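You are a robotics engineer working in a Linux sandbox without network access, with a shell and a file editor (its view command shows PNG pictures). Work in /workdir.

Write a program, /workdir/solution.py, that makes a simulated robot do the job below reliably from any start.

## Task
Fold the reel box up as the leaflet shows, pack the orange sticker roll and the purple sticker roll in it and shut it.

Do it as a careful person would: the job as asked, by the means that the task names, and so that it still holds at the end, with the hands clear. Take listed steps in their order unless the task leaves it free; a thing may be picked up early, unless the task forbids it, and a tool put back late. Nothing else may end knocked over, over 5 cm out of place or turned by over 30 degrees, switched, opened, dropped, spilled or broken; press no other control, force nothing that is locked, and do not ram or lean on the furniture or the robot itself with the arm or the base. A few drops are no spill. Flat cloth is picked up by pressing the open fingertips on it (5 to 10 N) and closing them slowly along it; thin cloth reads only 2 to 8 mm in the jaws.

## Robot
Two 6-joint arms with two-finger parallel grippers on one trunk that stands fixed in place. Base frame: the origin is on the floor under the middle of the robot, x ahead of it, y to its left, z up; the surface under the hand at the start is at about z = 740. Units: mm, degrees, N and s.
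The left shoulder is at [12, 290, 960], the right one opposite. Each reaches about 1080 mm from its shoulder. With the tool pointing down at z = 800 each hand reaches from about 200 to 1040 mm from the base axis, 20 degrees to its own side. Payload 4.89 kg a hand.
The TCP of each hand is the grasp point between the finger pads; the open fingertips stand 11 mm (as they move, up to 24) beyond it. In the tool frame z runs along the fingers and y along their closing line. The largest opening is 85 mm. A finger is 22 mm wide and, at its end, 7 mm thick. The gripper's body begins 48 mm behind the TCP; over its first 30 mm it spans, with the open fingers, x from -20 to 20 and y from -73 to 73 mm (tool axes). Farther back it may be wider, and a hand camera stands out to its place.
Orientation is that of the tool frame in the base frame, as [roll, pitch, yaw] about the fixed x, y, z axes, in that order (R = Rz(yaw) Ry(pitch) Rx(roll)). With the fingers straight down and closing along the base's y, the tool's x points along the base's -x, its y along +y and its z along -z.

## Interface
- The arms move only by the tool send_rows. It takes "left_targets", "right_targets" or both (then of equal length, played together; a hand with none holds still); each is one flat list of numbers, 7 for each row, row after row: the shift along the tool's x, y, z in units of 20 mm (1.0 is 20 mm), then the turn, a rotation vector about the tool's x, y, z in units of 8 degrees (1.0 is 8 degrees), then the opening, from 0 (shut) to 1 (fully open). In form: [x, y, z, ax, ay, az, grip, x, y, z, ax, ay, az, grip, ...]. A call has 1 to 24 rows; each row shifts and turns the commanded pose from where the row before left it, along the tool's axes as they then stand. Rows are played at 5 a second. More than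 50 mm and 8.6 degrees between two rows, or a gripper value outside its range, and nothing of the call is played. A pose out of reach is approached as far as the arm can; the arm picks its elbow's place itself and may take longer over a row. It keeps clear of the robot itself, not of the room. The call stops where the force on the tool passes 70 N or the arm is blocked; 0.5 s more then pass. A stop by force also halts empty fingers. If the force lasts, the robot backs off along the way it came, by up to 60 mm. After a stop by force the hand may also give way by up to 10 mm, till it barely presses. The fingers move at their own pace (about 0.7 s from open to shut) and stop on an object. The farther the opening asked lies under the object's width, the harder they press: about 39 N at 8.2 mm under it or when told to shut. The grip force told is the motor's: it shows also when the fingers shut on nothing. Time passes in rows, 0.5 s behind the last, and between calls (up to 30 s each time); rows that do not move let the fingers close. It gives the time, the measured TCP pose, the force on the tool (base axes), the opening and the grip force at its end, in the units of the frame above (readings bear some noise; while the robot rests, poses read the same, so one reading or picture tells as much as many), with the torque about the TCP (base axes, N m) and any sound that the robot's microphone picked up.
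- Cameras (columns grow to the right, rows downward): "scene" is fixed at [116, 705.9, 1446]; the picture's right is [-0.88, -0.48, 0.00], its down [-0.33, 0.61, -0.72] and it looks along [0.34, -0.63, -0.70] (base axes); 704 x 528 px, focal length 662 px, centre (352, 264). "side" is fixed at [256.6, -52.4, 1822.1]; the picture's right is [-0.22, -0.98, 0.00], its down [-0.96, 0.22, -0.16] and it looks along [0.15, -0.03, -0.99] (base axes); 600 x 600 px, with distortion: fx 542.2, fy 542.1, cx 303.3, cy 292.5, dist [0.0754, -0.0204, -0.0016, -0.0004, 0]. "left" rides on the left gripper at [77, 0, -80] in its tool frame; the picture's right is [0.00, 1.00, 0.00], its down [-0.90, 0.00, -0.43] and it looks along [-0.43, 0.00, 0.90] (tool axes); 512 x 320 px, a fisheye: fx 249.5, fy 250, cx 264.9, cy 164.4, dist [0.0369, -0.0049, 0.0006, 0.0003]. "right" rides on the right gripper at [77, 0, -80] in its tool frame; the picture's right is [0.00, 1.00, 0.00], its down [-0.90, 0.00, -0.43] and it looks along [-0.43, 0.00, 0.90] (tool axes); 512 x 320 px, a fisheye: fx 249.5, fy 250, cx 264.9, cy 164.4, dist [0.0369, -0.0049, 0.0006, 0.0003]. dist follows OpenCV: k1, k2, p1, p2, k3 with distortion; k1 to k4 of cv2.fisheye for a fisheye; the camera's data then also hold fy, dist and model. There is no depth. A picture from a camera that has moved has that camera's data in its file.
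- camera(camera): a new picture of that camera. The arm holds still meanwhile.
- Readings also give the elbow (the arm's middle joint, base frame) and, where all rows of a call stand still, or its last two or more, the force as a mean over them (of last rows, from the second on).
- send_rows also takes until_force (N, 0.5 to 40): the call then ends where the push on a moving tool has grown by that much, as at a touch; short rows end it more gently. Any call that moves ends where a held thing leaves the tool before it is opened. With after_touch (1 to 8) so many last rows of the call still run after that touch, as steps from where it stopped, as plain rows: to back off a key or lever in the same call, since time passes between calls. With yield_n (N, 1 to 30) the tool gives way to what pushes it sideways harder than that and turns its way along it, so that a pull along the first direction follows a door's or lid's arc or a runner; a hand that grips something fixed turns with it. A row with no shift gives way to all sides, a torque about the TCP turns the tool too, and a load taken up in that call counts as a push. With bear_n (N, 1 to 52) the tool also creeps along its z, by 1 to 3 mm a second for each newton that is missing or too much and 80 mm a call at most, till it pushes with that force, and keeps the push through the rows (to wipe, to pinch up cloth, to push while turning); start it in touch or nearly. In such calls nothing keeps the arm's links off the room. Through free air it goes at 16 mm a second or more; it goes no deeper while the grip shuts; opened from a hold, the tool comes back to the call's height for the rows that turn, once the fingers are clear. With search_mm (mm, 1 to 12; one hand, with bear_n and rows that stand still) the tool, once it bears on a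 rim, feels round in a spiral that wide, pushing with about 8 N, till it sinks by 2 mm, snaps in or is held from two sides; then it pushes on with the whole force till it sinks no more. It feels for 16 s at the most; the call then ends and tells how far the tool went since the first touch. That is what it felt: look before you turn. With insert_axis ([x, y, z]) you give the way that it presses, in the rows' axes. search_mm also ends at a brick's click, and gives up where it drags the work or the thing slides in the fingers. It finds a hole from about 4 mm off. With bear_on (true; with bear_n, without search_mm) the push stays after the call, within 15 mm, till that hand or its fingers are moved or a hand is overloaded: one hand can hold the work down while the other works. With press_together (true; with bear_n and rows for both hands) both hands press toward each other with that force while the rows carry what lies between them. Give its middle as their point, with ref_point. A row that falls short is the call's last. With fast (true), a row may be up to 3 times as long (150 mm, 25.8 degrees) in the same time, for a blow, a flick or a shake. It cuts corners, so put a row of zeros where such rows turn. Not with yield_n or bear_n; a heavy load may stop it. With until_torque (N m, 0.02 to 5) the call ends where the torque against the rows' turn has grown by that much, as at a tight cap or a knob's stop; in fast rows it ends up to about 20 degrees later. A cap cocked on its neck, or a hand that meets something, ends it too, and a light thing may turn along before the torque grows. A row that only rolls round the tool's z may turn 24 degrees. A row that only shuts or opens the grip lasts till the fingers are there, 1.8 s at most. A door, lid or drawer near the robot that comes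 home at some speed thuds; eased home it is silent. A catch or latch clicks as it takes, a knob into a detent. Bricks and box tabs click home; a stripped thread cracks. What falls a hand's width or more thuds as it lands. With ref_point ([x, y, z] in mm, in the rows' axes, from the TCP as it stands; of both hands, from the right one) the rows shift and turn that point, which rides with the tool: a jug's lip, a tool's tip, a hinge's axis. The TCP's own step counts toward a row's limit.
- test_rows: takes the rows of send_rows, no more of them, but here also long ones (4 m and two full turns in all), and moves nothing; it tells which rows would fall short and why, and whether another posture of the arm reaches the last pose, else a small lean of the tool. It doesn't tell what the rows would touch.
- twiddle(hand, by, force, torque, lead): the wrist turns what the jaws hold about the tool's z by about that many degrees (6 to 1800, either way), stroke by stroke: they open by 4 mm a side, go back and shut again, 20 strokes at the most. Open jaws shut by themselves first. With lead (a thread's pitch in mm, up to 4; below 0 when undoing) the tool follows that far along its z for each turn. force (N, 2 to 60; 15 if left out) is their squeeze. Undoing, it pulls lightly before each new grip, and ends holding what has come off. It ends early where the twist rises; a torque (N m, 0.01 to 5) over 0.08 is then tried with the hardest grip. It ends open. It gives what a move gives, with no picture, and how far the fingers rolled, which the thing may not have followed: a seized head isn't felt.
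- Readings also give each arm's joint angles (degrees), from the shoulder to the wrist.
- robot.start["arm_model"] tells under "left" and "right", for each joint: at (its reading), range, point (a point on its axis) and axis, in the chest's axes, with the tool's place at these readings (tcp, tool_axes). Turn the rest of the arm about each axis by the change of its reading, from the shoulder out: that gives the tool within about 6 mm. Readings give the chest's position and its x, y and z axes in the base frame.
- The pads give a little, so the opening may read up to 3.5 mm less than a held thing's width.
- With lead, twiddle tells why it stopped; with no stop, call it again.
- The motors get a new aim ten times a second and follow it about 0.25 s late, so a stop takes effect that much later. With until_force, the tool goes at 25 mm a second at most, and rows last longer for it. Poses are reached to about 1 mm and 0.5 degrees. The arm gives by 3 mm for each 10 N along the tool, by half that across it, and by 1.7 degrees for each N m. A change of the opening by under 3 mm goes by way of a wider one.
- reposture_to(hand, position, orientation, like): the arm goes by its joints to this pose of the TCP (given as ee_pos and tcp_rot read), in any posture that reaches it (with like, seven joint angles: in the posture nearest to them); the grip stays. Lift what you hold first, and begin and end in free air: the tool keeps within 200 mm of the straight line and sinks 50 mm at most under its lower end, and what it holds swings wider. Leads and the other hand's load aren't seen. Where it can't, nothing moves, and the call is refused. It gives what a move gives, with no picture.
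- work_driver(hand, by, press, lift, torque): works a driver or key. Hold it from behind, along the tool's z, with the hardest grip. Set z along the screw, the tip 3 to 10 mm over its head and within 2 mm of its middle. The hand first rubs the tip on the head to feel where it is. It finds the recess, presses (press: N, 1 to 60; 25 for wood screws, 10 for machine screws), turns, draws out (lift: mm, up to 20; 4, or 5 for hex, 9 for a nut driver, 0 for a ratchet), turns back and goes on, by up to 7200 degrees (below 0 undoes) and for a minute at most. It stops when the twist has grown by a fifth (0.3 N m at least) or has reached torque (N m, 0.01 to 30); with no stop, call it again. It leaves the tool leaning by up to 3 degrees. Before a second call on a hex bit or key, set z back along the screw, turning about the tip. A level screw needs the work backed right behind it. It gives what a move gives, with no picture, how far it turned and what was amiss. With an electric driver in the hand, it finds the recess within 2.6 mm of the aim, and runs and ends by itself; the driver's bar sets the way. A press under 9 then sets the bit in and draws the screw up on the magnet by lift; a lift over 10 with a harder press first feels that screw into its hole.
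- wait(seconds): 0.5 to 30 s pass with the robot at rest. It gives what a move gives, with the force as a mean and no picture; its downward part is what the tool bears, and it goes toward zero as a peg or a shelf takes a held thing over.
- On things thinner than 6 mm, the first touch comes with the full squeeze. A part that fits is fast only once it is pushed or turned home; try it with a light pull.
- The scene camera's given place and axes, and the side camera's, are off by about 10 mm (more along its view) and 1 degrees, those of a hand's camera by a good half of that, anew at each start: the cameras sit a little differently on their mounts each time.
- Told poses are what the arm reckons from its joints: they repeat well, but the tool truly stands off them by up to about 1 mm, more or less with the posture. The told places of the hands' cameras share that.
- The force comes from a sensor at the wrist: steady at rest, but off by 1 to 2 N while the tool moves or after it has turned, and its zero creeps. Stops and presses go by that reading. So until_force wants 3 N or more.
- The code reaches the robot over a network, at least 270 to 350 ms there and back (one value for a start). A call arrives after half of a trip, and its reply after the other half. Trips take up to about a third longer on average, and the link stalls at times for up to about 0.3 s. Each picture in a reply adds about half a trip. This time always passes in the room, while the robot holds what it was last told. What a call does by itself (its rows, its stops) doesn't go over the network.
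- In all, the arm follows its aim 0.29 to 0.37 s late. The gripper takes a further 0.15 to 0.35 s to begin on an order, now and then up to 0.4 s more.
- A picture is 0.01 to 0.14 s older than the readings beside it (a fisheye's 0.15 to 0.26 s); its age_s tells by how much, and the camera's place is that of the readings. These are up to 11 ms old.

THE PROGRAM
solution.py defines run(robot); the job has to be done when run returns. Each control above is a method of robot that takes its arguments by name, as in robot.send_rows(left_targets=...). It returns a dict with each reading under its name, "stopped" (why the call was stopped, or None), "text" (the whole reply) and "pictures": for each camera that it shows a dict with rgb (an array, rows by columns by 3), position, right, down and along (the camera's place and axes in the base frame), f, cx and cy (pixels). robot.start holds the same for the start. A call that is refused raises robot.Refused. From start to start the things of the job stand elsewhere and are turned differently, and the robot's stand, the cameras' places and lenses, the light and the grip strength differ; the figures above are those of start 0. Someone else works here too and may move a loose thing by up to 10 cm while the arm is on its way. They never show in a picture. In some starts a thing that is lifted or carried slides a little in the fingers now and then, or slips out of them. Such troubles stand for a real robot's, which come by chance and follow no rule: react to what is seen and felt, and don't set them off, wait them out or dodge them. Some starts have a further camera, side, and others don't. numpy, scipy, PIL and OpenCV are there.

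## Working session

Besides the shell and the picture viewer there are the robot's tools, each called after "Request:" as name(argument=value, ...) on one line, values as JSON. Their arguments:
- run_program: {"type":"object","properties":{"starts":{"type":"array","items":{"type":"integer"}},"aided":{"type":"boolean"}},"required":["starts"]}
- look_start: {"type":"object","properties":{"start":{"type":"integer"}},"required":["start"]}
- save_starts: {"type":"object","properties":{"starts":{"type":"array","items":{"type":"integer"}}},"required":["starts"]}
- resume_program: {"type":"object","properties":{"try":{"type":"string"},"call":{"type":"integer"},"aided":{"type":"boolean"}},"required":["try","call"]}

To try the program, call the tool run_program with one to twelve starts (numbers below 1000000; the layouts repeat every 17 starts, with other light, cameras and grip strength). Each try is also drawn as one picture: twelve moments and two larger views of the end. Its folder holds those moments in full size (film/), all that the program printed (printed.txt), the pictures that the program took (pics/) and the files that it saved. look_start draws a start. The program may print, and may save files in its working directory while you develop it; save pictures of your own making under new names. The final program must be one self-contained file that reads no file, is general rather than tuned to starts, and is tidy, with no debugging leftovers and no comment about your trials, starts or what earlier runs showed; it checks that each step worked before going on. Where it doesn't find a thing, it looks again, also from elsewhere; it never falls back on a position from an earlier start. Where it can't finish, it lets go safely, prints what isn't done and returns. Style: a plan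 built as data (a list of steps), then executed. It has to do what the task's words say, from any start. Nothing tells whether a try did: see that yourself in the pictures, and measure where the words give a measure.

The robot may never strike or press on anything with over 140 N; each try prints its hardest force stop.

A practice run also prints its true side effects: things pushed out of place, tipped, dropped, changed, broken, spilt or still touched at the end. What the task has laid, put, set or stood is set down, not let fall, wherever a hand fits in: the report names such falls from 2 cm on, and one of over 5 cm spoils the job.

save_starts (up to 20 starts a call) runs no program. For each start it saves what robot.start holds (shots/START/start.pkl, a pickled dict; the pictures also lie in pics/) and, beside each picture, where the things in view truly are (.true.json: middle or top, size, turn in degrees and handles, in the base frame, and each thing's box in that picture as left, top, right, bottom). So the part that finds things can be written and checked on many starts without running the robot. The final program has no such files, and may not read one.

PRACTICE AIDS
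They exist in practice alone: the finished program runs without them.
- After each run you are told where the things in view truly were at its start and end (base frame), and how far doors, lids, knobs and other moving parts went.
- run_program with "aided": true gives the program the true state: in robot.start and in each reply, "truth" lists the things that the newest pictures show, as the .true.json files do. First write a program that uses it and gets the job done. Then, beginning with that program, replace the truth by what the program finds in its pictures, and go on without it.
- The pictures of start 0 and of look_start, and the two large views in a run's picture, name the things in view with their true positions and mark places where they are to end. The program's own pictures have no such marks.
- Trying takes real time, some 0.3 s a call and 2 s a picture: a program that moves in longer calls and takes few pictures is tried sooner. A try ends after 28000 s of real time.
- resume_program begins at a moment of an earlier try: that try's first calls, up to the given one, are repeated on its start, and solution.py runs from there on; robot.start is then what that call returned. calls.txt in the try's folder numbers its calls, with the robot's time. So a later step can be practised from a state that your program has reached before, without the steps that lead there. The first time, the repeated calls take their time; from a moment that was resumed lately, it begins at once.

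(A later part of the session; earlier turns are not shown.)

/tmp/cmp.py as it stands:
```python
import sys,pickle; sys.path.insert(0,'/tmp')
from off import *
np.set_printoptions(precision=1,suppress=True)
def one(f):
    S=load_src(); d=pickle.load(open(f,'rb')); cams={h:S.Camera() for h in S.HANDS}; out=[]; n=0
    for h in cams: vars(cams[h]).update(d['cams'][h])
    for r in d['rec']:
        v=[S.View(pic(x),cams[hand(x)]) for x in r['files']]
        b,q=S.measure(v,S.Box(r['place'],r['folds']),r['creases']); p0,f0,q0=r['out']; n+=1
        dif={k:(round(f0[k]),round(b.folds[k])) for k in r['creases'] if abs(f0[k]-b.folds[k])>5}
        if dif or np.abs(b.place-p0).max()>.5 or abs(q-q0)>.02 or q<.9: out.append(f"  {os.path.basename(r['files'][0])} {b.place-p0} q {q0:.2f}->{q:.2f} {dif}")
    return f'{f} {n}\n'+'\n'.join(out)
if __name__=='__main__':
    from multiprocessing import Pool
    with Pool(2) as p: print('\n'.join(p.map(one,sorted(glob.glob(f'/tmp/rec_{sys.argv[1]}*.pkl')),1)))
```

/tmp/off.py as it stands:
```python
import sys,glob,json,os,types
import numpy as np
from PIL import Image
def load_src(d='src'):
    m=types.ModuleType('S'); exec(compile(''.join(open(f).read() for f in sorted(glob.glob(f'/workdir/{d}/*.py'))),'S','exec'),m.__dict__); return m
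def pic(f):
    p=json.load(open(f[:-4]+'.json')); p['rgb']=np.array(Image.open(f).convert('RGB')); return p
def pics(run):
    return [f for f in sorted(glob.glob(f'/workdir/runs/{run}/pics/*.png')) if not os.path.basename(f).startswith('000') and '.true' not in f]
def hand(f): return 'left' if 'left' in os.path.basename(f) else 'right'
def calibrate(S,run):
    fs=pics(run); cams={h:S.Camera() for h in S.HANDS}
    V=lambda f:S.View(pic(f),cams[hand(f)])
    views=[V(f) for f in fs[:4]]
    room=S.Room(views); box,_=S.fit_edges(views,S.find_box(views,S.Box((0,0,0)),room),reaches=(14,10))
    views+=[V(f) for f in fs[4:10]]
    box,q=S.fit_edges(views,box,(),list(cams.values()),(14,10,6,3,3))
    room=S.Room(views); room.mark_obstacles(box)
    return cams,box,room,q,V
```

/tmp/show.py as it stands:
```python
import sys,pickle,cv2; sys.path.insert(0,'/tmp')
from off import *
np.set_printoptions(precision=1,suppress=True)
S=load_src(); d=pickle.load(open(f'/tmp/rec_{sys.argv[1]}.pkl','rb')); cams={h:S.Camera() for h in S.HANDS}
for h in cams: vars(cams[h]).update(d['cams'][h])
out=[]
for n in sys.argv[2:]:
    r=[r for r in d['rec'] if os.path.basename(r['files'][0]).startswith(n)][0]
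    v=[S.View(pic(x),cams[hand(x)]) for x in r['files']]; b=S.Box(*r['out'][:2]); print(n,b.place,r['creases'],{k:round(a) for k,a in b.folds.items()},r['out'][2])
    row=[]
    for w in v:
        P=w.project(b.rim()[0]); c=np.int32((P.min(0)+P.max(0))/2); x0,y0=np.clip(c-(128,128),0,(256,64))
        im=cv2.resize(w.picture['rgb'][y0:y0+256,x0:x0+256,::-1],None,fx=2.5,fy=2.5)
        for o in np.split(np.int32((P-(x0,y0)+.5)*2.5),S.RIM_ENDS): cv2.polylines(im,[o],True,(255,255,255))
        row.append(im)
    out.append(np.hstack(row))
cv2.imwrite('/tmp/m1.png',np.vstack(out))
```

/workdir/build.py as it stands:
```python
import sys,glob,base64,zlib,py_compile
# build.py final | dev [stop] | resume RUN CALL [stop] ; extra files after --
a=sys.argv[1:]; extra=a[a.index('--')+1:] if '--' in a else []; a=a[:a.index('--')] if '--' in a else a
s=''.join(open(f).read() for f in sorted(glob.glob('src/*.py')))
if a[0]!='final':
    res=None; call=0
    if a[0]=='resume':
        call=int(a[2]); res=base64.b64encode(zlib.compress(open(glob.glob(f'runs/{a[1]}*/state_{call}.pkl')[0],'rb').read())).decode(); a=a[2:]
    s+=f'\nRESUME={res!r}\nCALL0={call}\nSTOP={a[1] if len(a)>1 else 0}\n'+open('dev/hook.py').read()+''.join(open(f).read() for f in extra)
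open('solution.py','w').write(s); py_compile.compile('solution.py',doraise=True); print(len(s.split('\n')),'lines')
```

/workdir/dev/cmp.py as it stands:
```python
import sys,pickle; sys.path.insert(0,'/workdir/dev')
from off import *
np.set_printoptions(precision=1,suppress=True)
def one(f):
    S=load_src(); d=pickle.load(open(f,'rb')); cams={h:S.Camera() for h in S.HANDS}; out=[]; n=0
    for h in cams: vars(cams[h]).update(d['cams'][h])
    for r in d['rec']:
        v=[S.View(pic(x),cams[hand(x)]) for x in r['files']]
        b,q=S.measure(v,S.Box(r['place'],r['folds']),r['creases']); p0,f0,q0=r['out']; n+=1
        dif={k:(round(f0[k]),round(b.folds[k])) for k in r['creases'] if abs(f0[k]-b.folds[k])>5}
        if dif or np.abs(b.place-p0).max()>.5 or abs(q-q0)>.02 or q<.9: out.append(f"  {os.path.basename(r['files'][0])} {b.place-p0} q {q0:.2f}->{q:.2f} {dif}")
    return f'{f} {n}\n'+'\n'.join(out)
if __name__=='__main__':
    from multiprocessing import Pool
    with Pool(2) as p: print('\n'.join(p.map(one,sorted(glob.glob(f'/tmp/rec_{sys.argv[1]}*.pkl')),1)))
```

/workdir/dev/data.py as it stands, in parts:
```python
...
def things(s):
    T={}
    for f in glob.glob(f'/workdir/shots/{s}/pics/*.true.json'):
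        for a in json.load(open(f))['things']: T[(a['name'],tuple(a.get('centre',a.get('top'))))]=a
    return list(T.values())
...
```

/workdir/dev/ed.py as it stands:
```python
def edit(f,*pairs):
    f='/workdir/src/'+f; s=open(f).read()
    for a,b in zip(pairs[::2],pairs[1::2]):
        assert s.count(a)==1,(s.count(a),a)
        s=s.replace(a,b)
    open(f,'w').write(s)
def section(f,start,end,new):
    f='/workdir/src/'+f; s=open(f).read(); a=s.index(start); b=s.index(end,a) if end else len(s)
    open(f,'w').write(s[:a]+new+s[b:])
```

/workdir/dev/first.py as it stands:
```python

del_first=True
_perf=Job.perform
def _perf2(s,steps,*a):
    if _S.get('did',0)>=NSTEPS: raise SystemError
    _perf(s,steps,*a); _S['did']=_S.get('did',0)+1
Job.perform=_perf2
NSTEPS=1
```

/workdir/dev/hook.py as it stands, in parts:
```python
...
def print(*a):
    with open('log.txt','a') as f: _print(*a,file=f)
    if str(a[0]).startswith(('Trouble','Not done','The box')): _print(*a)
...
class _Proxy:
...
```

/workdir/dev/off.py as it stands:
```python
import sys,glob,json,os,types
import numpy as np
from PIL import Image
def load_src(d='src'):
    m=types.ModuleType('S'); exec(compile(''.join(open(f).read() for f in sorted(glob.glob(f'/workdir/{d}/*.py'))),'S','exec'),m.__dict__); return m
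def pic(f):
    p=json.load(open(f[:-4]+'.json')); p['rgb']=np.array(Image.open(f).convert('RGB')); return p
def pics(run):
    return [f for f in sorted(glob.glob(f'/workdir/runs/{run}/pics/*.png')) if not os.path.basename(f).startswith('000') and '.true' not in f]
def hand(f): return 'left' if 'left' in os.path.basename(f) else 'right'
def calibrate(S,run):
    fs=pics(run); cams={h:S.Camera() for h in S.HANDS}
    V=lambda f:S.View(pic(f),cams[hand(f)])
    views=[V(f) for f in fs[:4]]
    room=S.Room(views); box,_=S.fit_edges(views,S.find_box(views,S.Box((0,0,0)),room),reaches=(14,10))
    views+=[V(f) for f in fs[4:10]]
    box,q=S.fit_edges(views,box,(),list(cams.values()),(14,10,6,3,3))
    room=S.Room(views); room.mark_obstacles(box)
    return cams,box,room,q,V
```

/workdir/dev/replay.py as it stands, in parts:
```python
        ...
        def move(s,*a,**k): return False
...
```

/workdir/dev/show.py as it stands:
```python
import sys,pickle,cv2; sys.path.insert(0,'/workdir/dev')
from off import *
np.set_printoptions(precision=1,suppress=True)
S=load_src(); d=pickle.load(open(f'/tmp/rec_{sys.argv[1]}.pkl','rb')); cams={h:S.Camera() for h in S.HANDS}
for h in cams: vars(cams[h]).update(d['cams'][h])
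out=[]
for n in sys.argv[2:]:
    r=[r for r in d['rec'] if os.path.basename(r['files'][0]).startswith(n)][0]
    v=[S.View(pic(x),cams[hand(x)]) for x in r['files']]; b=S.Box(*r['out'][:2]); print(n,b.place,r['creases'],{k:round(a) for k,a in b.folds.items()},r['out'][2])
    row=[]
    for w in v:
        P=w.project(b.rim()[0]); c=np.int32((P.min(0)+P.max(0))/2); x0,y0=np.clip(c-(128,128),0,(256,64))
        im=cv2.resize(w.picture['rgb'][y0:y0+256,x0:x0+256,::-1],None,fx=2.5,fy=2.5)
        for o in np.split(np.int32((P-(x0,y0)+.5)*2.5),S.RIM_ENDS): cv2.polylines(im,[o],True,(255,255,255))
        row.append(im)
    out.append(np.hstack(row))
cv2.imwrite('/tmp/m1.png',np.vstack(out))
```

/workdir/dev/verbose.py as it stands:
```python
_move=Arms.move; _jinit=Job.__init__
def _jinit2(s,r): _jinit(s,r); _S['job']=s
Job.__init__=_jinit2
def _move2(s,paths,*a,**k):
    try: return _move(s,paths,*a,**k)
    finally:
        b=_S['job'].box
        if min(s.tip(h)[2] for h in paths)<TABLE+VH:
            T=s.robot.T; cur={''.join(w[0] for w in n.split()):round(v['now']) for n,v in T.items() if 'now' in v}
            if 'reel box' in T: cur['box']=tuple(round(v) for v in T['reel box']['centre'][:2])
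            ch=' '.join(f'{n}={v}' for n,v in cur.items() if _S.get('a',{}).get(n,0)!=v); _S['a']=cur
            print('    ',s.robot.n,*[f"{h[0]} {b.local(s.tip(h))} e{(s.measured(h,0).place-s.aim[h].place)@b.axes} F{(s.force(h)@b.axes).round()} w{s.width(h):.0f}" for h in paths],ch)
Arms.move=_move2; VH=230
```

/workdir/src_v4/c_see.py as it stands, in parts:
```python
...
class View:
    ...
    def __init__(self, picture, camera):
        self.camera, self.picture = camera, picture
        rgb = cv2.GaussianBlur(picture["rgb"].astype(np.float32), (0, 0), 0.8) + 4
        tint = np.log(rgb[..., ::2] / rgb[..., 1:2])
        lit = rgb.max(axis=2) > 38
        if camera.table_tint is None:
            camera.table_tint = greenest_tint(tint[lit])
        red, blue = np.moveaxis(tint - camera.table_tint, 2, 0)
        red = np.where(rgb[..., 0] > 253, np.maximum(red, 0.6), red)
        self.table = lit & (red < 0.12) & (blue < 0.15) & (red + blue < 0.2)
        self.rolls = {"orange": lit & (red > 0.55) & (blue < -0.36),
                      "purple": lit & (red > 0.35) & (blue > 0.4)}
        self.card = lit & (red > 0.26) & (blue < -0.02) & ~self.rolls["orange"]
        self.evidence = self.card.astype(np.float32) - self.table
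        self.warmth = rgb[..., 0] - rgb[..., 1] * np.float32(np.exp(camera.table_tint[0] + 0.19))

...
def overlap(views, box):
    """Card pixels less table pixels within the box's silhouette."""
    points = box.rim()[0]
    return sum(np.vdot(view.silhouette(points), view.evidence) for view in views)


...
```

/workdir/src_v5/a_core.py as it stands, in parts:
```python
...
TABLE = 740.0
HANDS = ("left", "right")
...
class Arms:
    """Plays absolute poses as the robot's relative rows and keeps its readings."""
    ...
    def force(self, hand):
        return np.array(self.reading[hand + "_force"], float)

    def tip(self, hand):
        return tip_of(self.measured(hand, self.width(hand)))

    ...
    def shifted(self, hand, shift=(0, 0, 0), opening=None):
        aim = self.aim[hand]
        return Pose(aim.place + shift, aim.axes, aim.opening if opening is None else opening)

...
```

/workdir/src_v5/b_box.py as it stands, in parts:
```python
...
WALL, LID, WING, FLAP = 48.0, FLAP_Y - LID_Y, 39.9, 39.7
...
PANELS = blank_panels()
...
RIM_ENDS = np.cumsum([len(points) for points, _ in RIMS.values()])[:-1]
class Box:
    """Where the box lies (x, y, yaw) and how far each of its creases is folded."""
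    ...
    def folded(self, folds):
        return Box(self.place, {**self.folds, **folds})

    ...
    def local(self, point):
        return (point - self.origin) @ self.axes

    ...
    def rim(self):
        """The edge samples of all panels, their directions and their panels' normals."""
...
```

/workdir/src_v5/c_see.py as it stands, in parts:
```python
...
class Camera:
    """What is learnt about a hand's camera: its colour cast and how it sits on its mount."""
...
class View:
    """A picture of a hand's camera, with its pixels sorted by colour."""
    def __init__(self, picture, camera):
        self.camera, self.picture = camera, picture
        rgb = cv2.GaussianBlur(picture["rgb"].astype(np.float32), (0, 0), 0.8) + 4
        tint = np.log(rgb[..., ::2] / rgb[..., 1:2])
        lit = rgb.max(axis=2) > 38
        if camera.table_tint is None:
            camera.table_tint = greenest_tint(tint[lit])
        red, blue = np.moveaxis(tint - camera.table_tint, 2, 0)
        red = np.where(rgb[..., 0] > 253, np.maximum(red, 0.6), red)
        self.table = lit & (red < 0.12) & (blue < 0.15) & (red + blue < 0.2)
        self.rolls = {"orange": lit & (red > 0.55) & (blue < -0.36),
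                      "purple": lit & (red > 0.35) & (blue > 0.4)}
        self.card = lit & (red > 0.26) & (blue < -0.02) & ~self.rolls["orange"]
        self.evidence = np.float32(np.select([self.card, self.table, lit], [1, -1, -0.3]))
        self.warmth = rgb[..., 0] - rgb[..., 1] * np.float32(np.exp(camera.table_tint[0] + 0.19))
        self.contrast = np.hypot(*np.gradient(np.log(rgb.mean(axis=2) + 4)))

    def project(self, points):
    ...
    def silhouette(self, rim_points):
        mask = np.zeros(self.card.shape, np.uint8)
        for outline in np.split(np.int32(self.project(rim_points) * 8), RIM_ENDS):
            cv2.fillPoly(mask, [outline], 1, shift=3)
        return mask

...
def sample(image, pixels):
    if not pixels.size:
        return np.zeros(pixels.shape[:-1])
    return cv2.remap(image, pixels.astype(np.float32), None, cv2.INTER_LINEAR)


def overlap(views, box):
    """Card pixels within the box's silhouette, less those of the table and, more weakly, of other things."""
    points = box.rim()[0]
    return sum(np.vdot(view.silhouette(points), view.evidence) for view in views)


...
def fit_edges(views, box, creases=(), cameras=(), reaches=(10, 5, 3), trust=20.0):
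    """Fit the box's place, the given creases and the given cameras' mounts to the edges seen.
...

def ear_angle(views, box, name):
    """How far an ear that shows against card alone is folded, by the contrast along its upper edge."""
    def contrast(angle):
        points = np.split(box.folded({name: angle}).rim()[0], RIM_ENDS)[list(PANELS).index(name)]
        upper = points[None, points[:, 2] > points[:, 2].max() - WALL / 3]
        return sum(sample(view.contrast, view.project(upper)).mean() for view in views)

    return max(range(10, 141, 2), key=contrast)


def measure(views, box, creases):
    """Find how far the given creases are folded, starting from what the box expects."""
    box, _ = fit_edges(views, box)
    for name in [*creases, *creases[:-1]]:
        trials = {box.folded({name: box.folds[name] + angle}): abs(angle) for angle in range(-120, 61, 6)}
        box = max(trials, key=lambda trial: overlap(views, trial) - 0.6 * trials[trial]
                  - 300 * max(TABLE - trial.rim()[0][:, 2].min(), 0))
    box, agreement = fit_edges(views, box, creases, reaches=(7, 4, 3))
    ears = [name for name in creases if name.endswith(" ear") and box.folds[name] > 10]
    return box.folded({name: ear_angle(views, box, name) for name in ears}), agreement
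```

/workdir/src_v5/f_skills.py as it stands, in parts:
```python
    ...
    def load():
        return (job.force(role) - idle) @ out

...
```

View /tmp/m1.png

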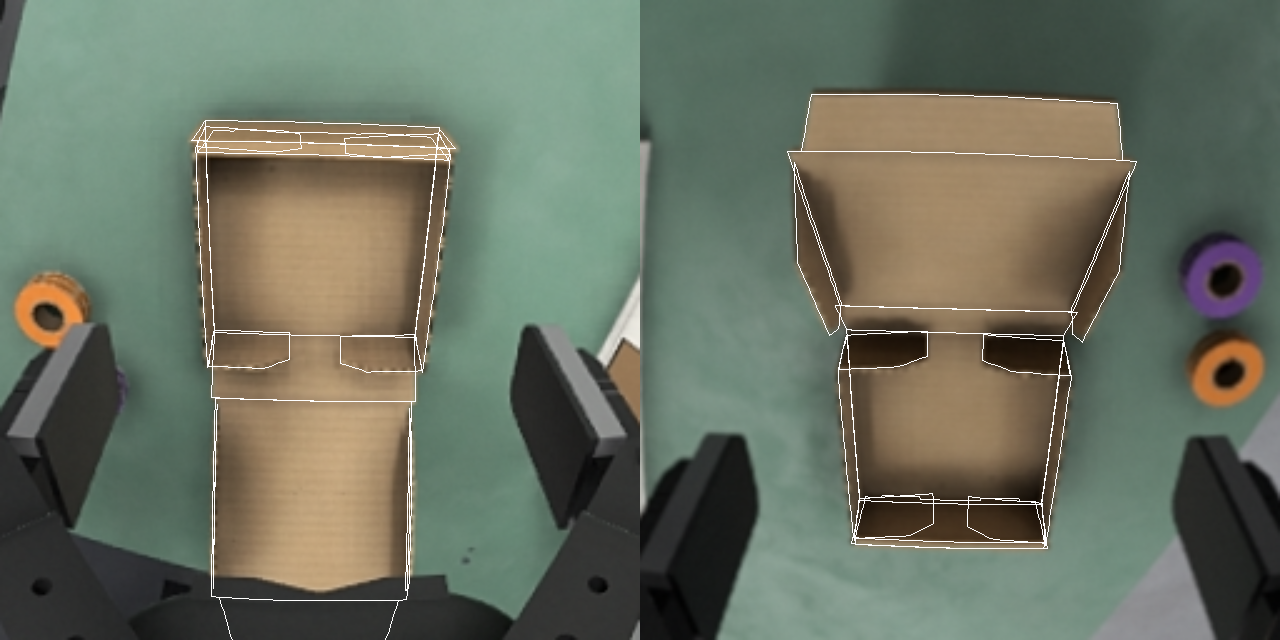

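```bash
cd /workdir && export OMP_NUM_THREADS=1 OPENBLAS_NUM_THREADS=1; echo "== penalty off"; sed -i 's/\[1, -1, -0.3\]/[1, -1, 0]/' src/c_see.py; python3 dev/cmp.py 083_start31[24]; cp src_v5/c_see.py src/c_see.py; python3 dev/show.py 083_start314 251
```

```text
== penalty off
/tmp/rec_083_start312.pkl 19
  353_left.png [ 0.  0. -0.] q 0.99->0.99 {'flap': (101, 52)}
  357_left.png [0. 0. 0.] q 0.99->0.99 {'flap': (104, 96)}
  372_left.png [-0.  0.  0.] q 0.99->0.99 {'flap': (103, 51)}
/tmp/rec_083_start314.pkl 21
  251_left.png [0. 0. 0.] q 0.99->0.99 {'wall top': (45, 89), 'inner wall': (81, 90)}
251 [487.  203.1  -1. ] ['front wall', 'wall top', 'inner wall'] {'base': 0, 'front wall': 88, 'wall top': 45, 'inner wall': 81, 'back wall': 0, 'lid': 0, 'flap': 0, 'far side': 93, 'far front ear': 90, 'far back ear': 92, 'far wing': 0, 'near side': 92, 'near front ear': 92, 'near back ear': 94, 'near wing': 0} 0.9899799599198397
```

View /tmp/m1.png

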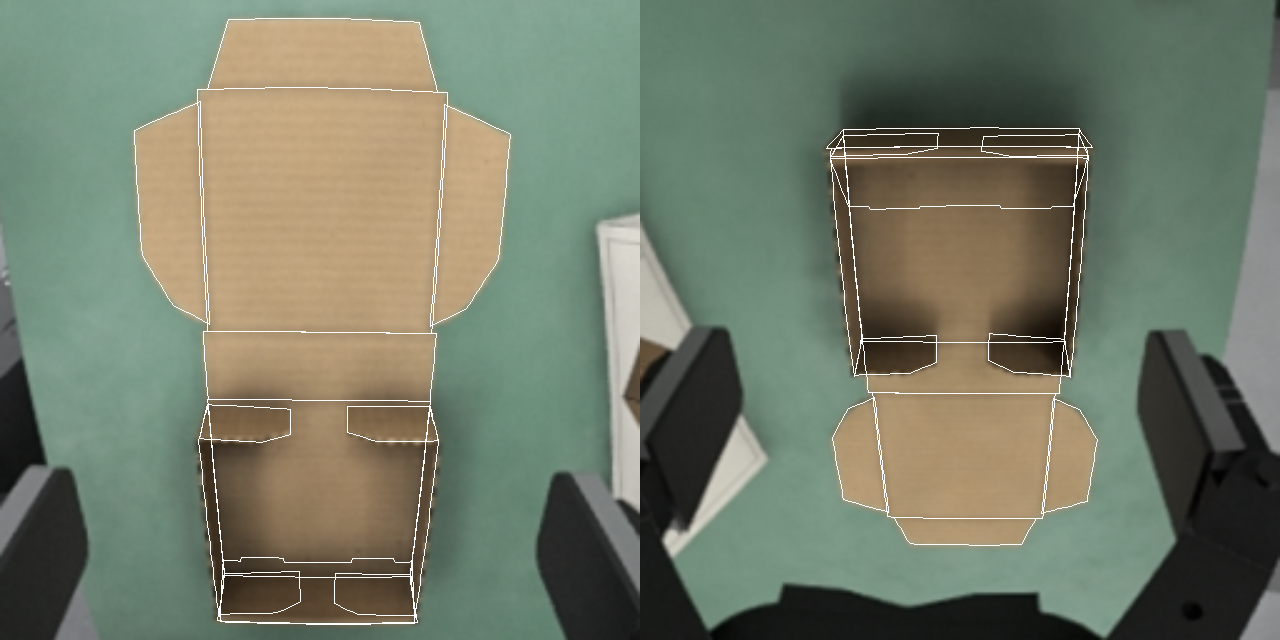

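```bash
cd /workdir && export OMP_NUM_THREADS=1 OPENBLAS_NUM_THREADS=1; python3 - <<'E'
import sys; sys.path.insert(0,'/tmp')
from ed import *
edit('c_see.py',"""        self.evidence = np.float32(np.select([self.card, self.table, lit], [1, -1, -0.3]))
""","""        self.evidence = self.card.astype(np.float32) - self.table
""",'''"""Card pixels within the box's silhouette, less those of the table and, more weakly, of other things."""''','''"""Card pixels less table pixels within the box's silhouette."""''')
E
cat > /tmp/t4.py <<'E'
import sys,pickle,cv2; sys.path.insert(0,'/workdir/dev')
from off import *
def one(f):
    S=load_src(); names=list(S.PANELS)
    d=pickle.load(open(f,'rb')); cams={h:S.Camera() for h in S.HANDS}
    for h in cams: vars(cams[h]).update(d['cams'][h])
    o=[]; seen=set()
    for r in d['rec']:
        if r['creases'] and r['creases'][0].split()[-1] in('ear','wing','flap') and r['creases'][0] not in seen:
            n=r['creases'][0]; seen.add(n); b=S.Box(*r['out'][:2]); v=[S.View(pic(x),cams[hand(x)]) for x in r['files']]
            A=np.arange(10,141,2); sc=[]
            for a in A:
                p=np.split(b.folded({n:a}).rim()[0],S.RIM_ENDS)[names.index(n)]; p=p[p[:,2]>S.TABLE+12]
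                sc.append(sum(S.sample(w.contrast,w.project(p)[None]).sum() for w in v))
            sc=np.array(sc); sc-=np.median(sc); k=sc.argmax(); o.append(f"{n.split()[-1][0]}{A[k]}({sc[np.abs(A-A[k])>16].max()/sc[k]:.2f})")
    return f[-7:-4]+' '+' '.join(o)
if __name__=='__main__':
    from multiprocessing import Pool
    with Pool(2) as p: print('\n'.join(p.map(one,sorted(glob.glob('/tmp/rec_*.pkl')),1)))
E
python3 /tmp/t4.py
```

```text
204 e90(0.12) e92(0.15) e94(0.19) e94(0.22) w96(0.18) w96(0.14) f56(0.79)
205 e90(0.17) e92(0.07) e94(0.21) e94(0.27) w96(0.21) w96(0.17) f100(1.00)
206 e54(0.05) e94(0.24) e94(0.12) e90(0.12) w96(0.30) w94(0.09) f114(0.69)
207 e92(0.12) e92(0.06) e94(0.20) e94(0.26) w98(0.21) w96(0.28) f98(0.43)
208 e94(0.13) e94(0.15) e92(0.07) e96(0.10) w98(0.17) w98(0.02) f56(0.86)
209 e90(0.11) e92(0.17) e94(0.19) e94(0.31) w98(0.17) w96(0.06) f56(0.74)
210 e92(0.09) e94(0.53) e92(0.25) e88(0.11) w96(0.28) w98(0.28) f54(0.72)
211 e90(0.07) e92(0.21) e92(0.15) e94(0.17) w96(0.18) w96(0.12) f112(0.53)
212 e90(0.10) e92(0.14) e92(0.24) e94(0.20) w98(0.17) w96(0.21) f100(1.00)
213 e92(0.19) e92(0.13) e90(0.11) e94(0.12) w96(0.15) w96(0.09) f114(1.00)
215 e90(0.11) e92(0.13) e92(0.21) e94(0.27) w96(0.21) w98(0.19) f96(0.71)
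216 e92(0.10) e90(0.23) e92(0.25) e94(0.19) w96(0.16) w96(0.19) f58(0.76)
301 e92(0.22) e92(0.22) e92(0.20) e94(0.27) w96(0.17) w96(0.21) f58(0.77)
302 e90(0.15) e92(0.23) e94(0.21) e94(0.33) w96(0.24) w98(0.28) f112(0.71)
303 e90(0.10) e92(0.05) e92(0.13) e94(0.26) w98(0.20) w96(0.36) f112(0.80)
304 e92(0.18) e132(0.76) e92(0.09) e92(0.42) w98(0.48) w98(0.34) f56(0.90)
305 e92(0.13) e92(0.17) e94(0.25) e92(0.28) w96(0.19) w96(0.15) f112(0.62)
308 e90(0.09) e94(0.16) e92(0.16) e90(0.14) w98(0.15) w96(0.10) f112(0.58)
310 e94(0.21) e94(0.29) e88(0.24) e90(0.10) w98(0.20) w96(0.07) f56(0.76)
312 e96(0.20) e94(0.15) e88(0.10) e86(0.29) w98(0.78) w98(0.83) f54(0.82)
314 e90(0.17) e92(0.11) e92(0.24) e94(0.22) w96(0.23) w94(0.22) f110(0.31)
316 e94(0.16) e94(0.13) e92(0.14) e94(0.12)
```

```bash
cd /workdir && export OMP_NUM_THREADS=1 OPENBLAS_NUM_THREADS=1; cat > /tmp/t5.py <<'E'
import sys,pickle,cv2; sys.path.insert(0,'/workdir/dev')
from off import *
def one(f):
    S=load_src(); names=list(S.PANELS)
    d=pickle.load(open(f,'rb')); cams={h:S.Camera() for h in S.HANDS}
    for h in cams: vars(cams[h]).update(d['cams'][h])
    o=[]
    for r in d['rec']:
        views=[S.View(pic(x),cams[hand(x)]) for x in r['files']]; box,_=S.fit_edges(views,S.Box(r['place'],r['folds'])); cr=r['creases']
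        for name in [*cr,*cr[:-1]]:
            A=np.arange(-120,61,6); T=[box.folded({name:box.folds[name]+a}) for a in A]
            sc=np.array([S.overlap(views,t)-300*max(S.TABLE-t.rim()[0][:,2].min(),0) for t in T]); k=(sc-.6*abs(A)).argmax()
            g=sc[k]-sc[20]
            if A[k] and g<150 and (abs(A[k])>6 or g<40): o.append(f"{''.join(w[0] for w in name.split())}{box.folds[name]:.0f}{A[k]:+d}:{g:.0f}")
            box=T[k]
    return f[-7:-4]+' '+' '.join(o)
if __name__=='__main__':
    from multiprocessing import Pool
    with Pool(2) as p: print('\n'.join(p.map(one,sorted(glob.glob('/tmp/rec_*.pkl')),1)))
E
python3 /tmp/t5.py
```

```text
204 ns91+6:15 nfe-41-6:20 wt40-6:4
205 l93-6:6
206 nw93-12:57 nw93-12:119 nw81+6:4 nw93+6:4
207 fs91+6:38 iw5-6:4
208 l93-6:32
209 nw93-6:15 l93-6:15
210 l93-6:38
211 ns91+6:9 l93-6:10
212 wt40-6:19 iw5+6:14
213 l93-6:9
215 
216 ns91+6:34 l93-6:19
301 ns91+6:24 l93-6:9
302 l93-6:18
303 l93-6:22
304 ns91+6:4 wt90+12:33 l93-6:17
305 bw89-6:8
308 wt40-6:18 bw89-6:32
310 ns91+6:5
312 
314 fw90-6:31 bw89-6:18
316 fs91+6:19 wt40-6:13 iw5+6:13
```

```bash
cd /workdir && export OMP_NUM_THREADS=1 OPENBLAS_NUM_THREADS=1; python3 - <<'E'
import sys; sys.path.insert(0,'/tmp')
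from ed import *
section('c_see.py','def ear_angle(',None,'''def ear_angle(views, box, name):
    """How far an ear that shows against card alone is folded, by the contrast along its upper edge."""
    def contrast(angle):
        points = np.split(box.folded({name: angle}).rim()[0], RIM_ENDS)[list(PANELS).index(name)]
        upper = points[None, points[:, 2] > points[:, 2].max() - WALL / 3]
        return sum(sample(view.contrast, view.project(upper)).mean() for view in views)

    angles = np.arange(10, 141, 2)
    contrasts = np.array([contrast(angle) for angle in angles])
    return angles[np.argmax((contrasts - np.median(contrasts)) * np.where(abs(angles - 90) < 12, 2, 1))]


def measure(views, box, creases):
    """Find how far the given creases are folded, keeping to what the box expects unless the pictures say otherwise."""
    box, _ = fit_edges(views, box)
    expected = box.folds
    for name in [*creases, *creases[:-1]]:
        doubt = {box.folded({name: expected[name] + angle}): 0.6 * abs(angle) + 25 * bool(angle)
                 for angle in range(-120, 61, 6)}
        box = max(doubt, key=lambda trial: overlap(views, trial) - doubt[trial]
                  - 300 * max(TABLE - trial.rim()[0][:, 2].min(), 0))
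    box, agreement = fit_edges(views, box, creases, reaches=(7, 4, 3))
    ears = [name for name in creases if name.endswith(" ear") and box.folds[name] > 10]
    return box.folded({name: ear_angle(views, box, name) for name in ears}), agreement
''')
E
sed -i "s/if abs(f0\[k\]-b.folds\[k\])>5}/if abs(f0[k]-b.folds[k])>(4 if not k.endswith(' ear') else 10)}/" dev/cmp.py; python3 dev/cmp.py 0 | grep -v '^$' | awk '/^\/tmp/{h=$1; next}{print substr(h,19,3), $0}'
```

```text
206   108_left.png [0. 0. 0.] q 0.99->0.99 {'near front ear': (91, 54)}
206   220_left.png [0. 0. 0.] q 0.77->0.77 {}
206   220_left.png [0. 0. 0.] q 0.77->0.77 {}
206   234_left.png [0. 0. 0.] q 0.84->0.84 {}
206   363_left.png [0. 0. 0.] q 0.98->0.98 {'near wing': (87, 81)}
206   382_left.png [-0.  0.  0.] q 0.98->0.98 {'near wing': (93, 87)}
304   122_left.png [-0. -0. -0.] q 0.99->0.99 {'near front ear': (132, 96)}
304   234_left.png [0. 0. 0.] q 0.99->0.99 {'wall top': (89, 101), 'inner wall': (100, 88)}
308   334_left.png [ 0.  0. -0.] q 0.99->0.99 {'near wing': (93, 87)}
312   353_left.png [ 0.  0. -0.] q 0.99->0.99 {'flap': (101, 52)}
312   357_left.png [0. 0. 0.] q 0.99->0.99 {'flap': (104, 96)}
312   372_left.png [-0.  0.  0.] q 0.99->0.99 {'flap': (103, 51)}
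314   251_left.png [0. 0. 0.] q 0.99->0.99 {'wall top': (45, 89), 'inner wall': (81, 90)}
```

```bash
cd /workdir && export OMP_NUM_THREADS=1 OPENBLAS_NUM_THREADS=1; python3 - <<'E'
import sys; sys.path.insert(0,'/tmp')
from ed import *
section('c_see.py','def ear_angle(','def measure(','''def angle_by_contrast(views, box, name):
    """How far an ear or a wing, which need not show against the table, is folded: by the contrast along its rim."""
    def contrast(angle):
        points = np.split(box.folded({name: angle}).rim()[0], RIM_ENDS)[list(PANELS).index(name)]
        return sum(sample(view.contrast, view.project(points[None, points[:, 2] > TABLE + 12])).sum()
                   for view in views)

    angles = np.arange(10, 141, 2)
    contrasts = np.array([contrast(angle) for angle in angles])
    return angles[np.argmax((contrasts - np.median(contrasts)) * np.where(abs(angles - 94) < 12, 2, 1))]


''')
edit('c_see.py','''    ears = [name for name in creases if name.endswith(" ear") and box.folds[name] > 10]
    return box.folded({name: ear_angle(views, box, name) for name in ears}), agreement
''','''    raised = [name for name in creases if name.endswith((" ear", " wing")) and box.folds[name] > 10]
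    return box.folded({name: angle_by_contrast(views, box, name) for name in raised}), agreement
''')
E
python3 dev/cmp.py 0 | grep -v '^$' | awk '/^\/tmp/{h=$1; next}{print substr(h,19,3), $0}'; sed -n '/lift the back wall off the table call/,/stand the back/p' runs/083_start316/log.txt | cut -c1-200; sed -n 212,226p runs/083_start316/calls.txt
```

```text
206   108_left.png [0. 0. 0.] q 0.99->0.99 {'near front ear': (91, 54)}
206   220_left.png [0. 0. 0.] q 0.77->0.77 {}
206   220_left.png [0. 0. 0.] q 0.77->0.77 {}
206   234_left.png [0. 0. 0.] q 0.84->0.84 {}
206   335_left.png [0. 0. 0.] q 0.98->0.98 {'near wing': (81, 94)}
206   339_left.png [0. 0. 0.] q 0.98->0.98 {'near wing': (81, 94)}
206   359_left.png [0. 0. 0.] q 0.98->0.98 {'near wing': (81, 94)}
206   363_left.png [0. 0. 0.] q 0.98->0.98 {'near wing': (87, 96)}
304   122_left.png [-0. -0. -0.] q 0.99->0.99 {'near front ear': (132, 96)}
304   234_left.png [0. 0. 0.] q 0.99->0.99 {'wall top': (89, 101), 'inner wall': (100, 88)}
312   353_left.png [ 0.  0. -0.] q 0.99->0.99 {'flap': (101, 52)}
312   357_left.png [0. 0. 0.] q 0.99->0.99 {'flap': (104, 96)}
312   372_left.png [-0.  0.  0.] q 0.99->0.99 {'flap': (103, 51)}
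314   251_left.png [0. 0. 0.] q 0.99->0.99 {'wall top': (45, 89), 'inner wall': (81, 90)}
# 12 lift the back wall off the table call 212 t 460 [24.]
  glance q0.97 [ 0.3  0.3 -0.1]
   TEXT 223 482.1 ['stopped in row 4 (left hand): the force on the tool passed its limit at 70 N (the readings are from after the stop); the commanded pose is now the measured one']
Trouble with 'lift the back wall off the table': stopped in row 4 (left hand): the force on the tool passed its limit at 70 N (the readings are from after the stop); the commanded pose is now the meas
  look q0.99 [441.  137.6   9.4] [0.  0.6 0.4] bw=1/0 l=-1/-0
# 12 lift the back wall off the table call 228 t 489 [25.]
  glance q0.96 [0.2 0.  0.1]
  look q0.99 [440.4 139.5  12.2] [0.4 0.5 0.2] bw=18/18 l=-2/-2
Done: lift the back wall off the table
# 13 stand the back wall up call 249 t 529 [71.]
212 460.5 s camera
213 465.4 s send_rows
214 466.8 s wait
215 467.1 s camera
216 471.5 s send_rows
217 473.3 s send_rows
218 474.6 s send_rows
219 475.7 s send_rows
220 477.9 s send_rows
221 479.1 s send_rows
222 480.3 s send_rows
223 482.1 s send_rows
224 484.5 s send_rows
225 488.0 s send_rows
226 489.3 s wait
```

```bash
cd /workdir && python3 build.py resume 083_start316 212 -- dev/verbose.py dev/first.py
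```

```text
1562 lines
```

Request:
resume_program(try="083_start316", call=212, aided=true)

```text
start 316: the program ran to its end; ended at 503 s after 23 calls; force stops 0; side effects: none; picture: runs/084_start316/film.png
truly, at the start (base frame, mm): reel box middle [392.0, 135.0, 741.0], turned 26.0 degrees; sticker roll middle [417.0, -123.0, 750.0], turned 170.0 degrees; reel box inside top [392.0, 137.0, 743.0], turned 26.0 degrees; sticker roll middle [547.0, -74.0, 750.0], turned 77.0 degrees; leaflet middle [744.0, 280.0, 873.0], turned -94.0 degrees; reel box right back ear middle [434.0, 271.0, 741.0], turned to 0.0 degrees (shut 90.0, open 0.0); reel box right lid wing middle [380.0, 357.0, 741.0], turned to 0.0 degrees (shut 90.0, open 0.0); reel box inner wall middle [463.0, -6.0, 741.0], turned to 0.0 degrees (shut 90.0, open 0.0); reel box wall top middle [451.0, 18.0, 741.0], turned to -0.0 degrees (shut 90.0, open 0.0); reel box right side middle [480.0, 179.0, 741.0], turned to -0.0 degrees (shut 90.0, open 0.0); reel box front wall middle [438.0, 43.0, 741.0], turned to -0.0 degrees (shut 90.0, open 0.0); reel box right front ear middle [527.0, 85.0, 741.0], turned to -0.0 degrees (shut 90.0, open 0.0); reel box left front ear middle [351.0, -3.0, 741.0], turned to -0.0 degrees (shut 90.0, open 0.0); reel box back wall middle [346.0, 228.0, 741.0], turned to -0.0 degrees (shut 90.0, open 0.0); reel box lid middle [303.0, 315.0, 741.0], turned to -0.0 degrees (shut 90.0, open 0.0); reel box lid flap middle [261.0, 399.0, 741.0], turned to 0.0 degrees (shut 90.0, open 0.0)
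truly, at the end (base frame, mm): reel box middle [440.0, 138.0, 741.0], turned 6.0 degrees; sticker roll middle [417.0, -123.0, 750.0], turned 170.0 degrees; reel box inside top [440.0, 139.0, 743.0], turned 6.0 degrees; sticker roll middle [547.0, -74.0, 750.0], turned 77.0 degrees; reel box wall top middle [447.0, 62.0, 790.0], turned to 88.0 degrees (shut 90.0, open 0.0); reel box lid flap middle [412.0, 423.0, 801.0], turned to 0.2 degrees (shut 90.0, open 0.0); reel box lid middle [421.0, 333.0, 776.0], turned to -2.2 degrees (shut 90.0, open 0.0); reel box left lid wing middle [333.0, 327.0, 777.0], turned to 0.2 degrees (shut 90.0, open 0.0); reel box front wall middle [448.0, 59.0, 766.0], turned to 89.4 degrees (shut 90.0, open 0.0); reel box inner wall middle [447.0, 66.0, 766.0], turned to 91.1 degrees (shut 90.0, open 0.0); reel box right front ear middle [491.0, 67.0, 765.0], turned to 89.6 degrees (shut 90.0, open 0.0); reel box left front ear middle [404.0, 58.0, 765.0], turned to 89.6 degrees (shut 90.0, open 0.0); reel box right lid wing middle [508.0, 345.0, 777.0], turned to 0.2 degrees (shut 90.0, open 0.0); reel box right side middle [513.0, 145.0, 766.0], turned to 91.5 degrees (shut 90.0, open 0.0); reel box left side middle [367.0, 131.0, 766.0], turned to 91.5 degrees (shut 90.0, open 0.0); reel box left back ear middle [386.0, 208.0, 765.0], turned to 91.6 degrees (shut 90.0, open 0.0)
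truly, parts that move: reel box right back ear turns from 90 (shut) to 0 (open) degrees: 0 at the start, -75.6 to 158.5 on the way, 91.3 at the end; reel box right lid wing turns from 90 (shut) to 0 (open) degrees: 0 at the start, 0 to 0.2 on the way, 0.2 at the end; reel box inner wall turns from 90 (shut) to 0 (open) degrees: 0 at the start, 0 to 108.9 on the way, 91.1 at the end; reel box wall top turns from 90 (shut) to 0 (open) degrees: -0 at the start, -0.4 to 98.5 on the way, 88 at the end; reel box right side turns from 90 (shut) to 0 (open) degrees: -0 at the start, -0 to 159.9 on the way, 91.5 at the end; reel box front wall turns from 90 (shut) to 0 (open) degrees: -0 at the start, -0.2 to 91 on the way, 89.4 at the end; reel box right front ear turns from 90 (shut) to 0 (open) degrees: -0 at the start, -75.7 to 159.6 on the way, 89.6 at the end; reel box left front ear turns from 90 (shut) to 0 (open) degrees: -0 at the start, -73.1 to 164.2 on the way, 89.6 at the end
```

```bash
cd /workdir && cut -c1-190 runs/084_start316/log.txt | head -50
```

```text
# 12 lift the back wall off the table call 212 t 460 [24.]
     213 l [-89.3 120.2  90.4] e[-0.   0.2  0.4] F[ 4.  2. -6.] w0 r [18.9 44.1 88.9] e[-1.1 -0.8 -1.1] F[-1. -0.  1.] w0 wt=88 fw=89 iw=91 lfe=90 rfe=90 ls=92 rs=92 lbe=92 rbe=91 box=(440, 
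  glance q0.97 [ 0.4  0.3 -0. ]
     216 l [-89.  120.7  22.9] e[ 0.1  0.6 -0.1] F[-0. -0.  0.] w0 r [19.1 44.6  9.7] e[-0.9 -0.3 -0.3] F[-0.  0.  0.] w0 
     217 l [-89.3 120.4   3.6] e[-0.2  0.2  0.6] F[-0. -0. -0.] w0 r [19.6 44.8  4.9] e[-0.4 -0.2 14.9] F[-10.  -5.  34.] w0 box=(440, 137)
     218 l [-89.3 120.5   1.4] e[-0.2  0.4  0.4] F[-0. -0.  0.] w0 
     219 l [-88.9 120.8   0.9] e[0.1 0.7 0.9] F[-0. -1. -0.] w0 
     220 l [-89.2 120.8  -0.3] e[-0.2  0.7  0.7] F[-1. -1.  1.] w0 
     221 l [-89.2 120.8  -0.4] e[-0.2  0.7  1.6] F[-0.  0.  5.] w0 
     222 l [-89.7 120.7  -0.1] e[-0.7  0.6 -0. ] F[ 0. -0. -1.] w0 
     223 r [20.3 44.9  4.8] e[ 0.4 -0.1 19.7] F[-10.  -5.  45.] w0 
     224 l [-83.2 120.2  -0.1] e[-0.6  0.   0.3] F[-3.  1.  1.] w0 box=(441, 137)
     225 l [-82.4 120.4  -0.2] e[-3.1  0.2  0.2] F[-10.   1.   4.] w0 
     226 l [-80.4 121.6  -0.2] e[-4.5  1.4  0.2] F[-14.   2.   5.] w0 box=(442, 138)
     227 l [-79.1 121.9  -0. ] e[-5.4  1.7  0.4] F[-17.   4.   6.] w0 box=(443, 138)
     228 l [-78.  122.4  -0.1] e[-5.5  2.1  0.3] F[-19.   6.   6.] w0 
     229 l [-71.1  98.7  34.7] e[-6.6  2.9 -2.4] F[-19.   5.  -2.] w0 bw=65 box=(446, 140)
     230 l [-116.4   96.    36.5] e[ 0.6  0.3 -0.5] F[ 0. -0. -1.] w0 l=-2 bw=16
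     231 l [-116.6   96.    88.7] e[ 0.4  0.4 -1.3] F[-0. -0. -2.] w0 r [19.3 44.8 89.2] e[-0.7 -0.2 -0.8] F[-0. -0. -1.] w0 bw=18 box=(440, 138)
  look q0.99 [440.1 137.6   5.7] [ 0.1 -0.4 -0.3] bw=19/18 l=-3/-2
Done: lift the back wall off the table
# 13 stand the back wall up call 235 t 502 [99.]
```

```bash
cd /workdir && cat > dev/probe.py <<'E'

def run(robot):
    r=_Proxy(robot); a=Arms(r); b=Box((440,137,9.0))
    def show(): print(*[f"{h[0]} {b.local(a.tip(h))} F{(a.force(h)@b.axes).round()}" for h in HANDS], [ (k,v.get('centre'),v.get('yaw')) for k,v in r.T.items() if k=='reel box'])
    show()
    for k in range(4):
        try: a.move({'left':[a.shifted('left',b.axes@(1.7,0,0))]},step=2)
        except Trouble as t: print('Trouble',t)
        show()
E
python3 build.py dev -- dev/probe.py
```

```text
1550 lines
```

Request:
resume_program(try="083_start316", call=222, aided=true)

```text
start 316: the program ran to its end; ended at 485 s after 4 calls; force stops 0; side effects: reel box is still touched; picture: runs/085_start316/film.png
truly, at the start (base frame, mm): reel box middle [392.0, 135.0, 741.0], turned 26.0 degrees; sticker roll middle [417.0, -123.0, 750.0], turned 170.0 degrees; reel box inside top [392.0, 137.0, 743.0], turned 26.0 degrees; sticker roll middle [547.0, -74.0, 750.0], turned 77.0 degrees; leaflet middle [744.0, 280.0, 873.0], turned -94.0 degrees; reel box right back ear middle [434.0, 271.0, 741.0], turned to 0.0 degrees (shut 90.0, open 0.0); reel box right lid wing middle [380.0, 357.0, 741.0], turned to 0.0 degrees (shut 90.0, open 0.0); reel box inner wall middle [463.0, -6.0, 741.0], turned to 0.0 degrees (shut 90.0, open 0.0); reel box wall top middle [451.0, 18.0, 741.0], turned to -0.0 degrees (shut 90.0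, open 0.0); reel box right side middle [480.0, 179.0, 741.0], turned to -0.0 degrees (shut 90.0, open 0.0); reel box front wall middle [438.0, 43.0, 741.0], turned to -0.0 degrees (shut 90.0, open 0.0); reel box right front ear middle [527.0, 85.0, 741.0], turned to -0.0 degrees (shut 90.0, open 0.0); reel box left front ear middle [351.0, -3.0, 741.0], turned to -0.0 degrees (shut 90.0, open 0.0); reel box back wall middle [346.0, 228.0, 741.0], turned to -0.0 degrees (shut 90.0, open 0.0); reel box lid middle [303.0, 315.0, 741.0], turned to -0.0 degrees (shut 90.0, open 0.0); reel box lid flap middle [261.0, 399.0, 741.0], turned to 0.0 degrees (shut 90.0, open 0.0)
truly, at the end (base frame, mm): reel box middle [441.0, 137.0, 741.0], turned 9.0 degrees; sticker roll middle [417.0, -123.0, 750.0], turned 170.0 degrees; reel box inside top [440.0, 139.0, 743.0], turned 9.0 degrees; sticker roll middle [547.0, -74.0, 750.0], turned 77.0 degrees; reel box right back ear middle [474.0, 219.0, 765.0], turned to 91.3 degrees (shut 90.0, open 0.0); reel box left back ear middle [383.0, 204.0, 765.0], turned to 91.6 degrees (shut 90.0, open 0.0); reel box right side middle [513.0, 149.0, 766.0], turned to 91.5 degrees (shut 90.0, open 0.0); reel box back wall middle [424.0, 239.0, 741.0], turned to 0.2 degrees (shut 90.0, open 0.0); reel box left lid wing middle [321.0, 325.0, 742.0], turned to 0.2 degrees (shut 90.0, open 0.0); reel box left side middle [368.0, 125.0, 766.0], turned to 91.5 degrees (shut 90.0, open 0.0); reel box inner wall middle [452.0, 66.0, 766.0], turned to 91.1 degrees (shut 90.0, open 0.0); reel box wall top middle [453.0, 62.0, 790.0], turned to 88.0 degrees (shut 90.0, open 0.0); reel box lid middle [408.0, 336.0, 742.0], turned to -0.2 degrees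 (shut 90.0, open 0.0); reel box front wall middle [453.0, 59.0, 766.0], turned to 89.4 degrees (shut 90.0, open 0.0); reel box right lid wing middle [494.0, 353.0, 742.0], turned to 0.2 degrees (shut 90.0, open 0.0); reel box lid flap middle [393.0, 428.0, 742.0], turned to 0.2 degrees (shut 90.0, open 0.0)
truly, parts that move: reel box right back ear turns from 90 (shut) to 0 (open) degrees: 0 at the start, 0 to 91.3 on the way, 91.3 at the end; reel box right lid wing turns from 90 (shut) to 0 (open) degrees: 0 at the start, 0 to 0.2 on the way, 0.2 at the end; reel box inner wall turns from 90 (shut) to 0 (open) degrees: 0 at the start, 0 to 91.1 on the way, 91.1 at the end; reel box wall top turns from 90 (shut) to 0 (open) degrees: -0 at the start, -0 to 88 on the way, 88 at the end; reel box right side turns from 90 (shut) to 0 (open) degrees: -0 at the start, -0 to 91.5 on the way, 91.5 at the end; reel box front wall turns from 90 (shut) to 0 (open) degrees: -0 at the start, -0 to 89.4 on the way, 89.4 at the end; reel box right front ear turns from 90 (shut) to 0 (open) degrees: -0 at the start, -0 to -0 on the way, -0 at the end; reel box left front ear turns from 90 (shut) to 0 (open) degrees: -0 at the start, -0 to -0 on the way, -0 at the end
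```

```bash
cd /workdir && cut -c1-190 runs/085_start316/log.txt | head -50
```

```text
l [-90.9 119.5  -0.2] F[-1. -1.  2.] r [19.4 44.9  4.6] F[-9. -5. 45.] [('reel box', [440.0, 137.0, 741.0], 9.0)]
l [-89.4 119.6  -0.4] F[-1. -0.  2.] r [19.6 45.   4.6] F[-8. -4. 44.] [('reel box', [440.0, 137.0, 741.0], 9.0)]
l [-87.4 119.4  -0.2] F[ 0. -0.  0.] r [19.7 45.   4.6] F[-8. -4. 44.] [('reel box', [440.0, 137.0, 741.0], 9.0)]
l [-85.7 119.6  -0.2] F[-0. -0.  5.] r [19.8 45.1  4.6] F[-9. -5. 45.] [('reel box', [440.0, 137.0, 741.0], 9.0)]
l [-84.9 119.5  -0.3] F[-2. -0.  3.] r [19.9 45.1  4.6] F[-8. -5. 44.] [('reel box', [441.0, 137.0, 741.0], 9.0)]
```

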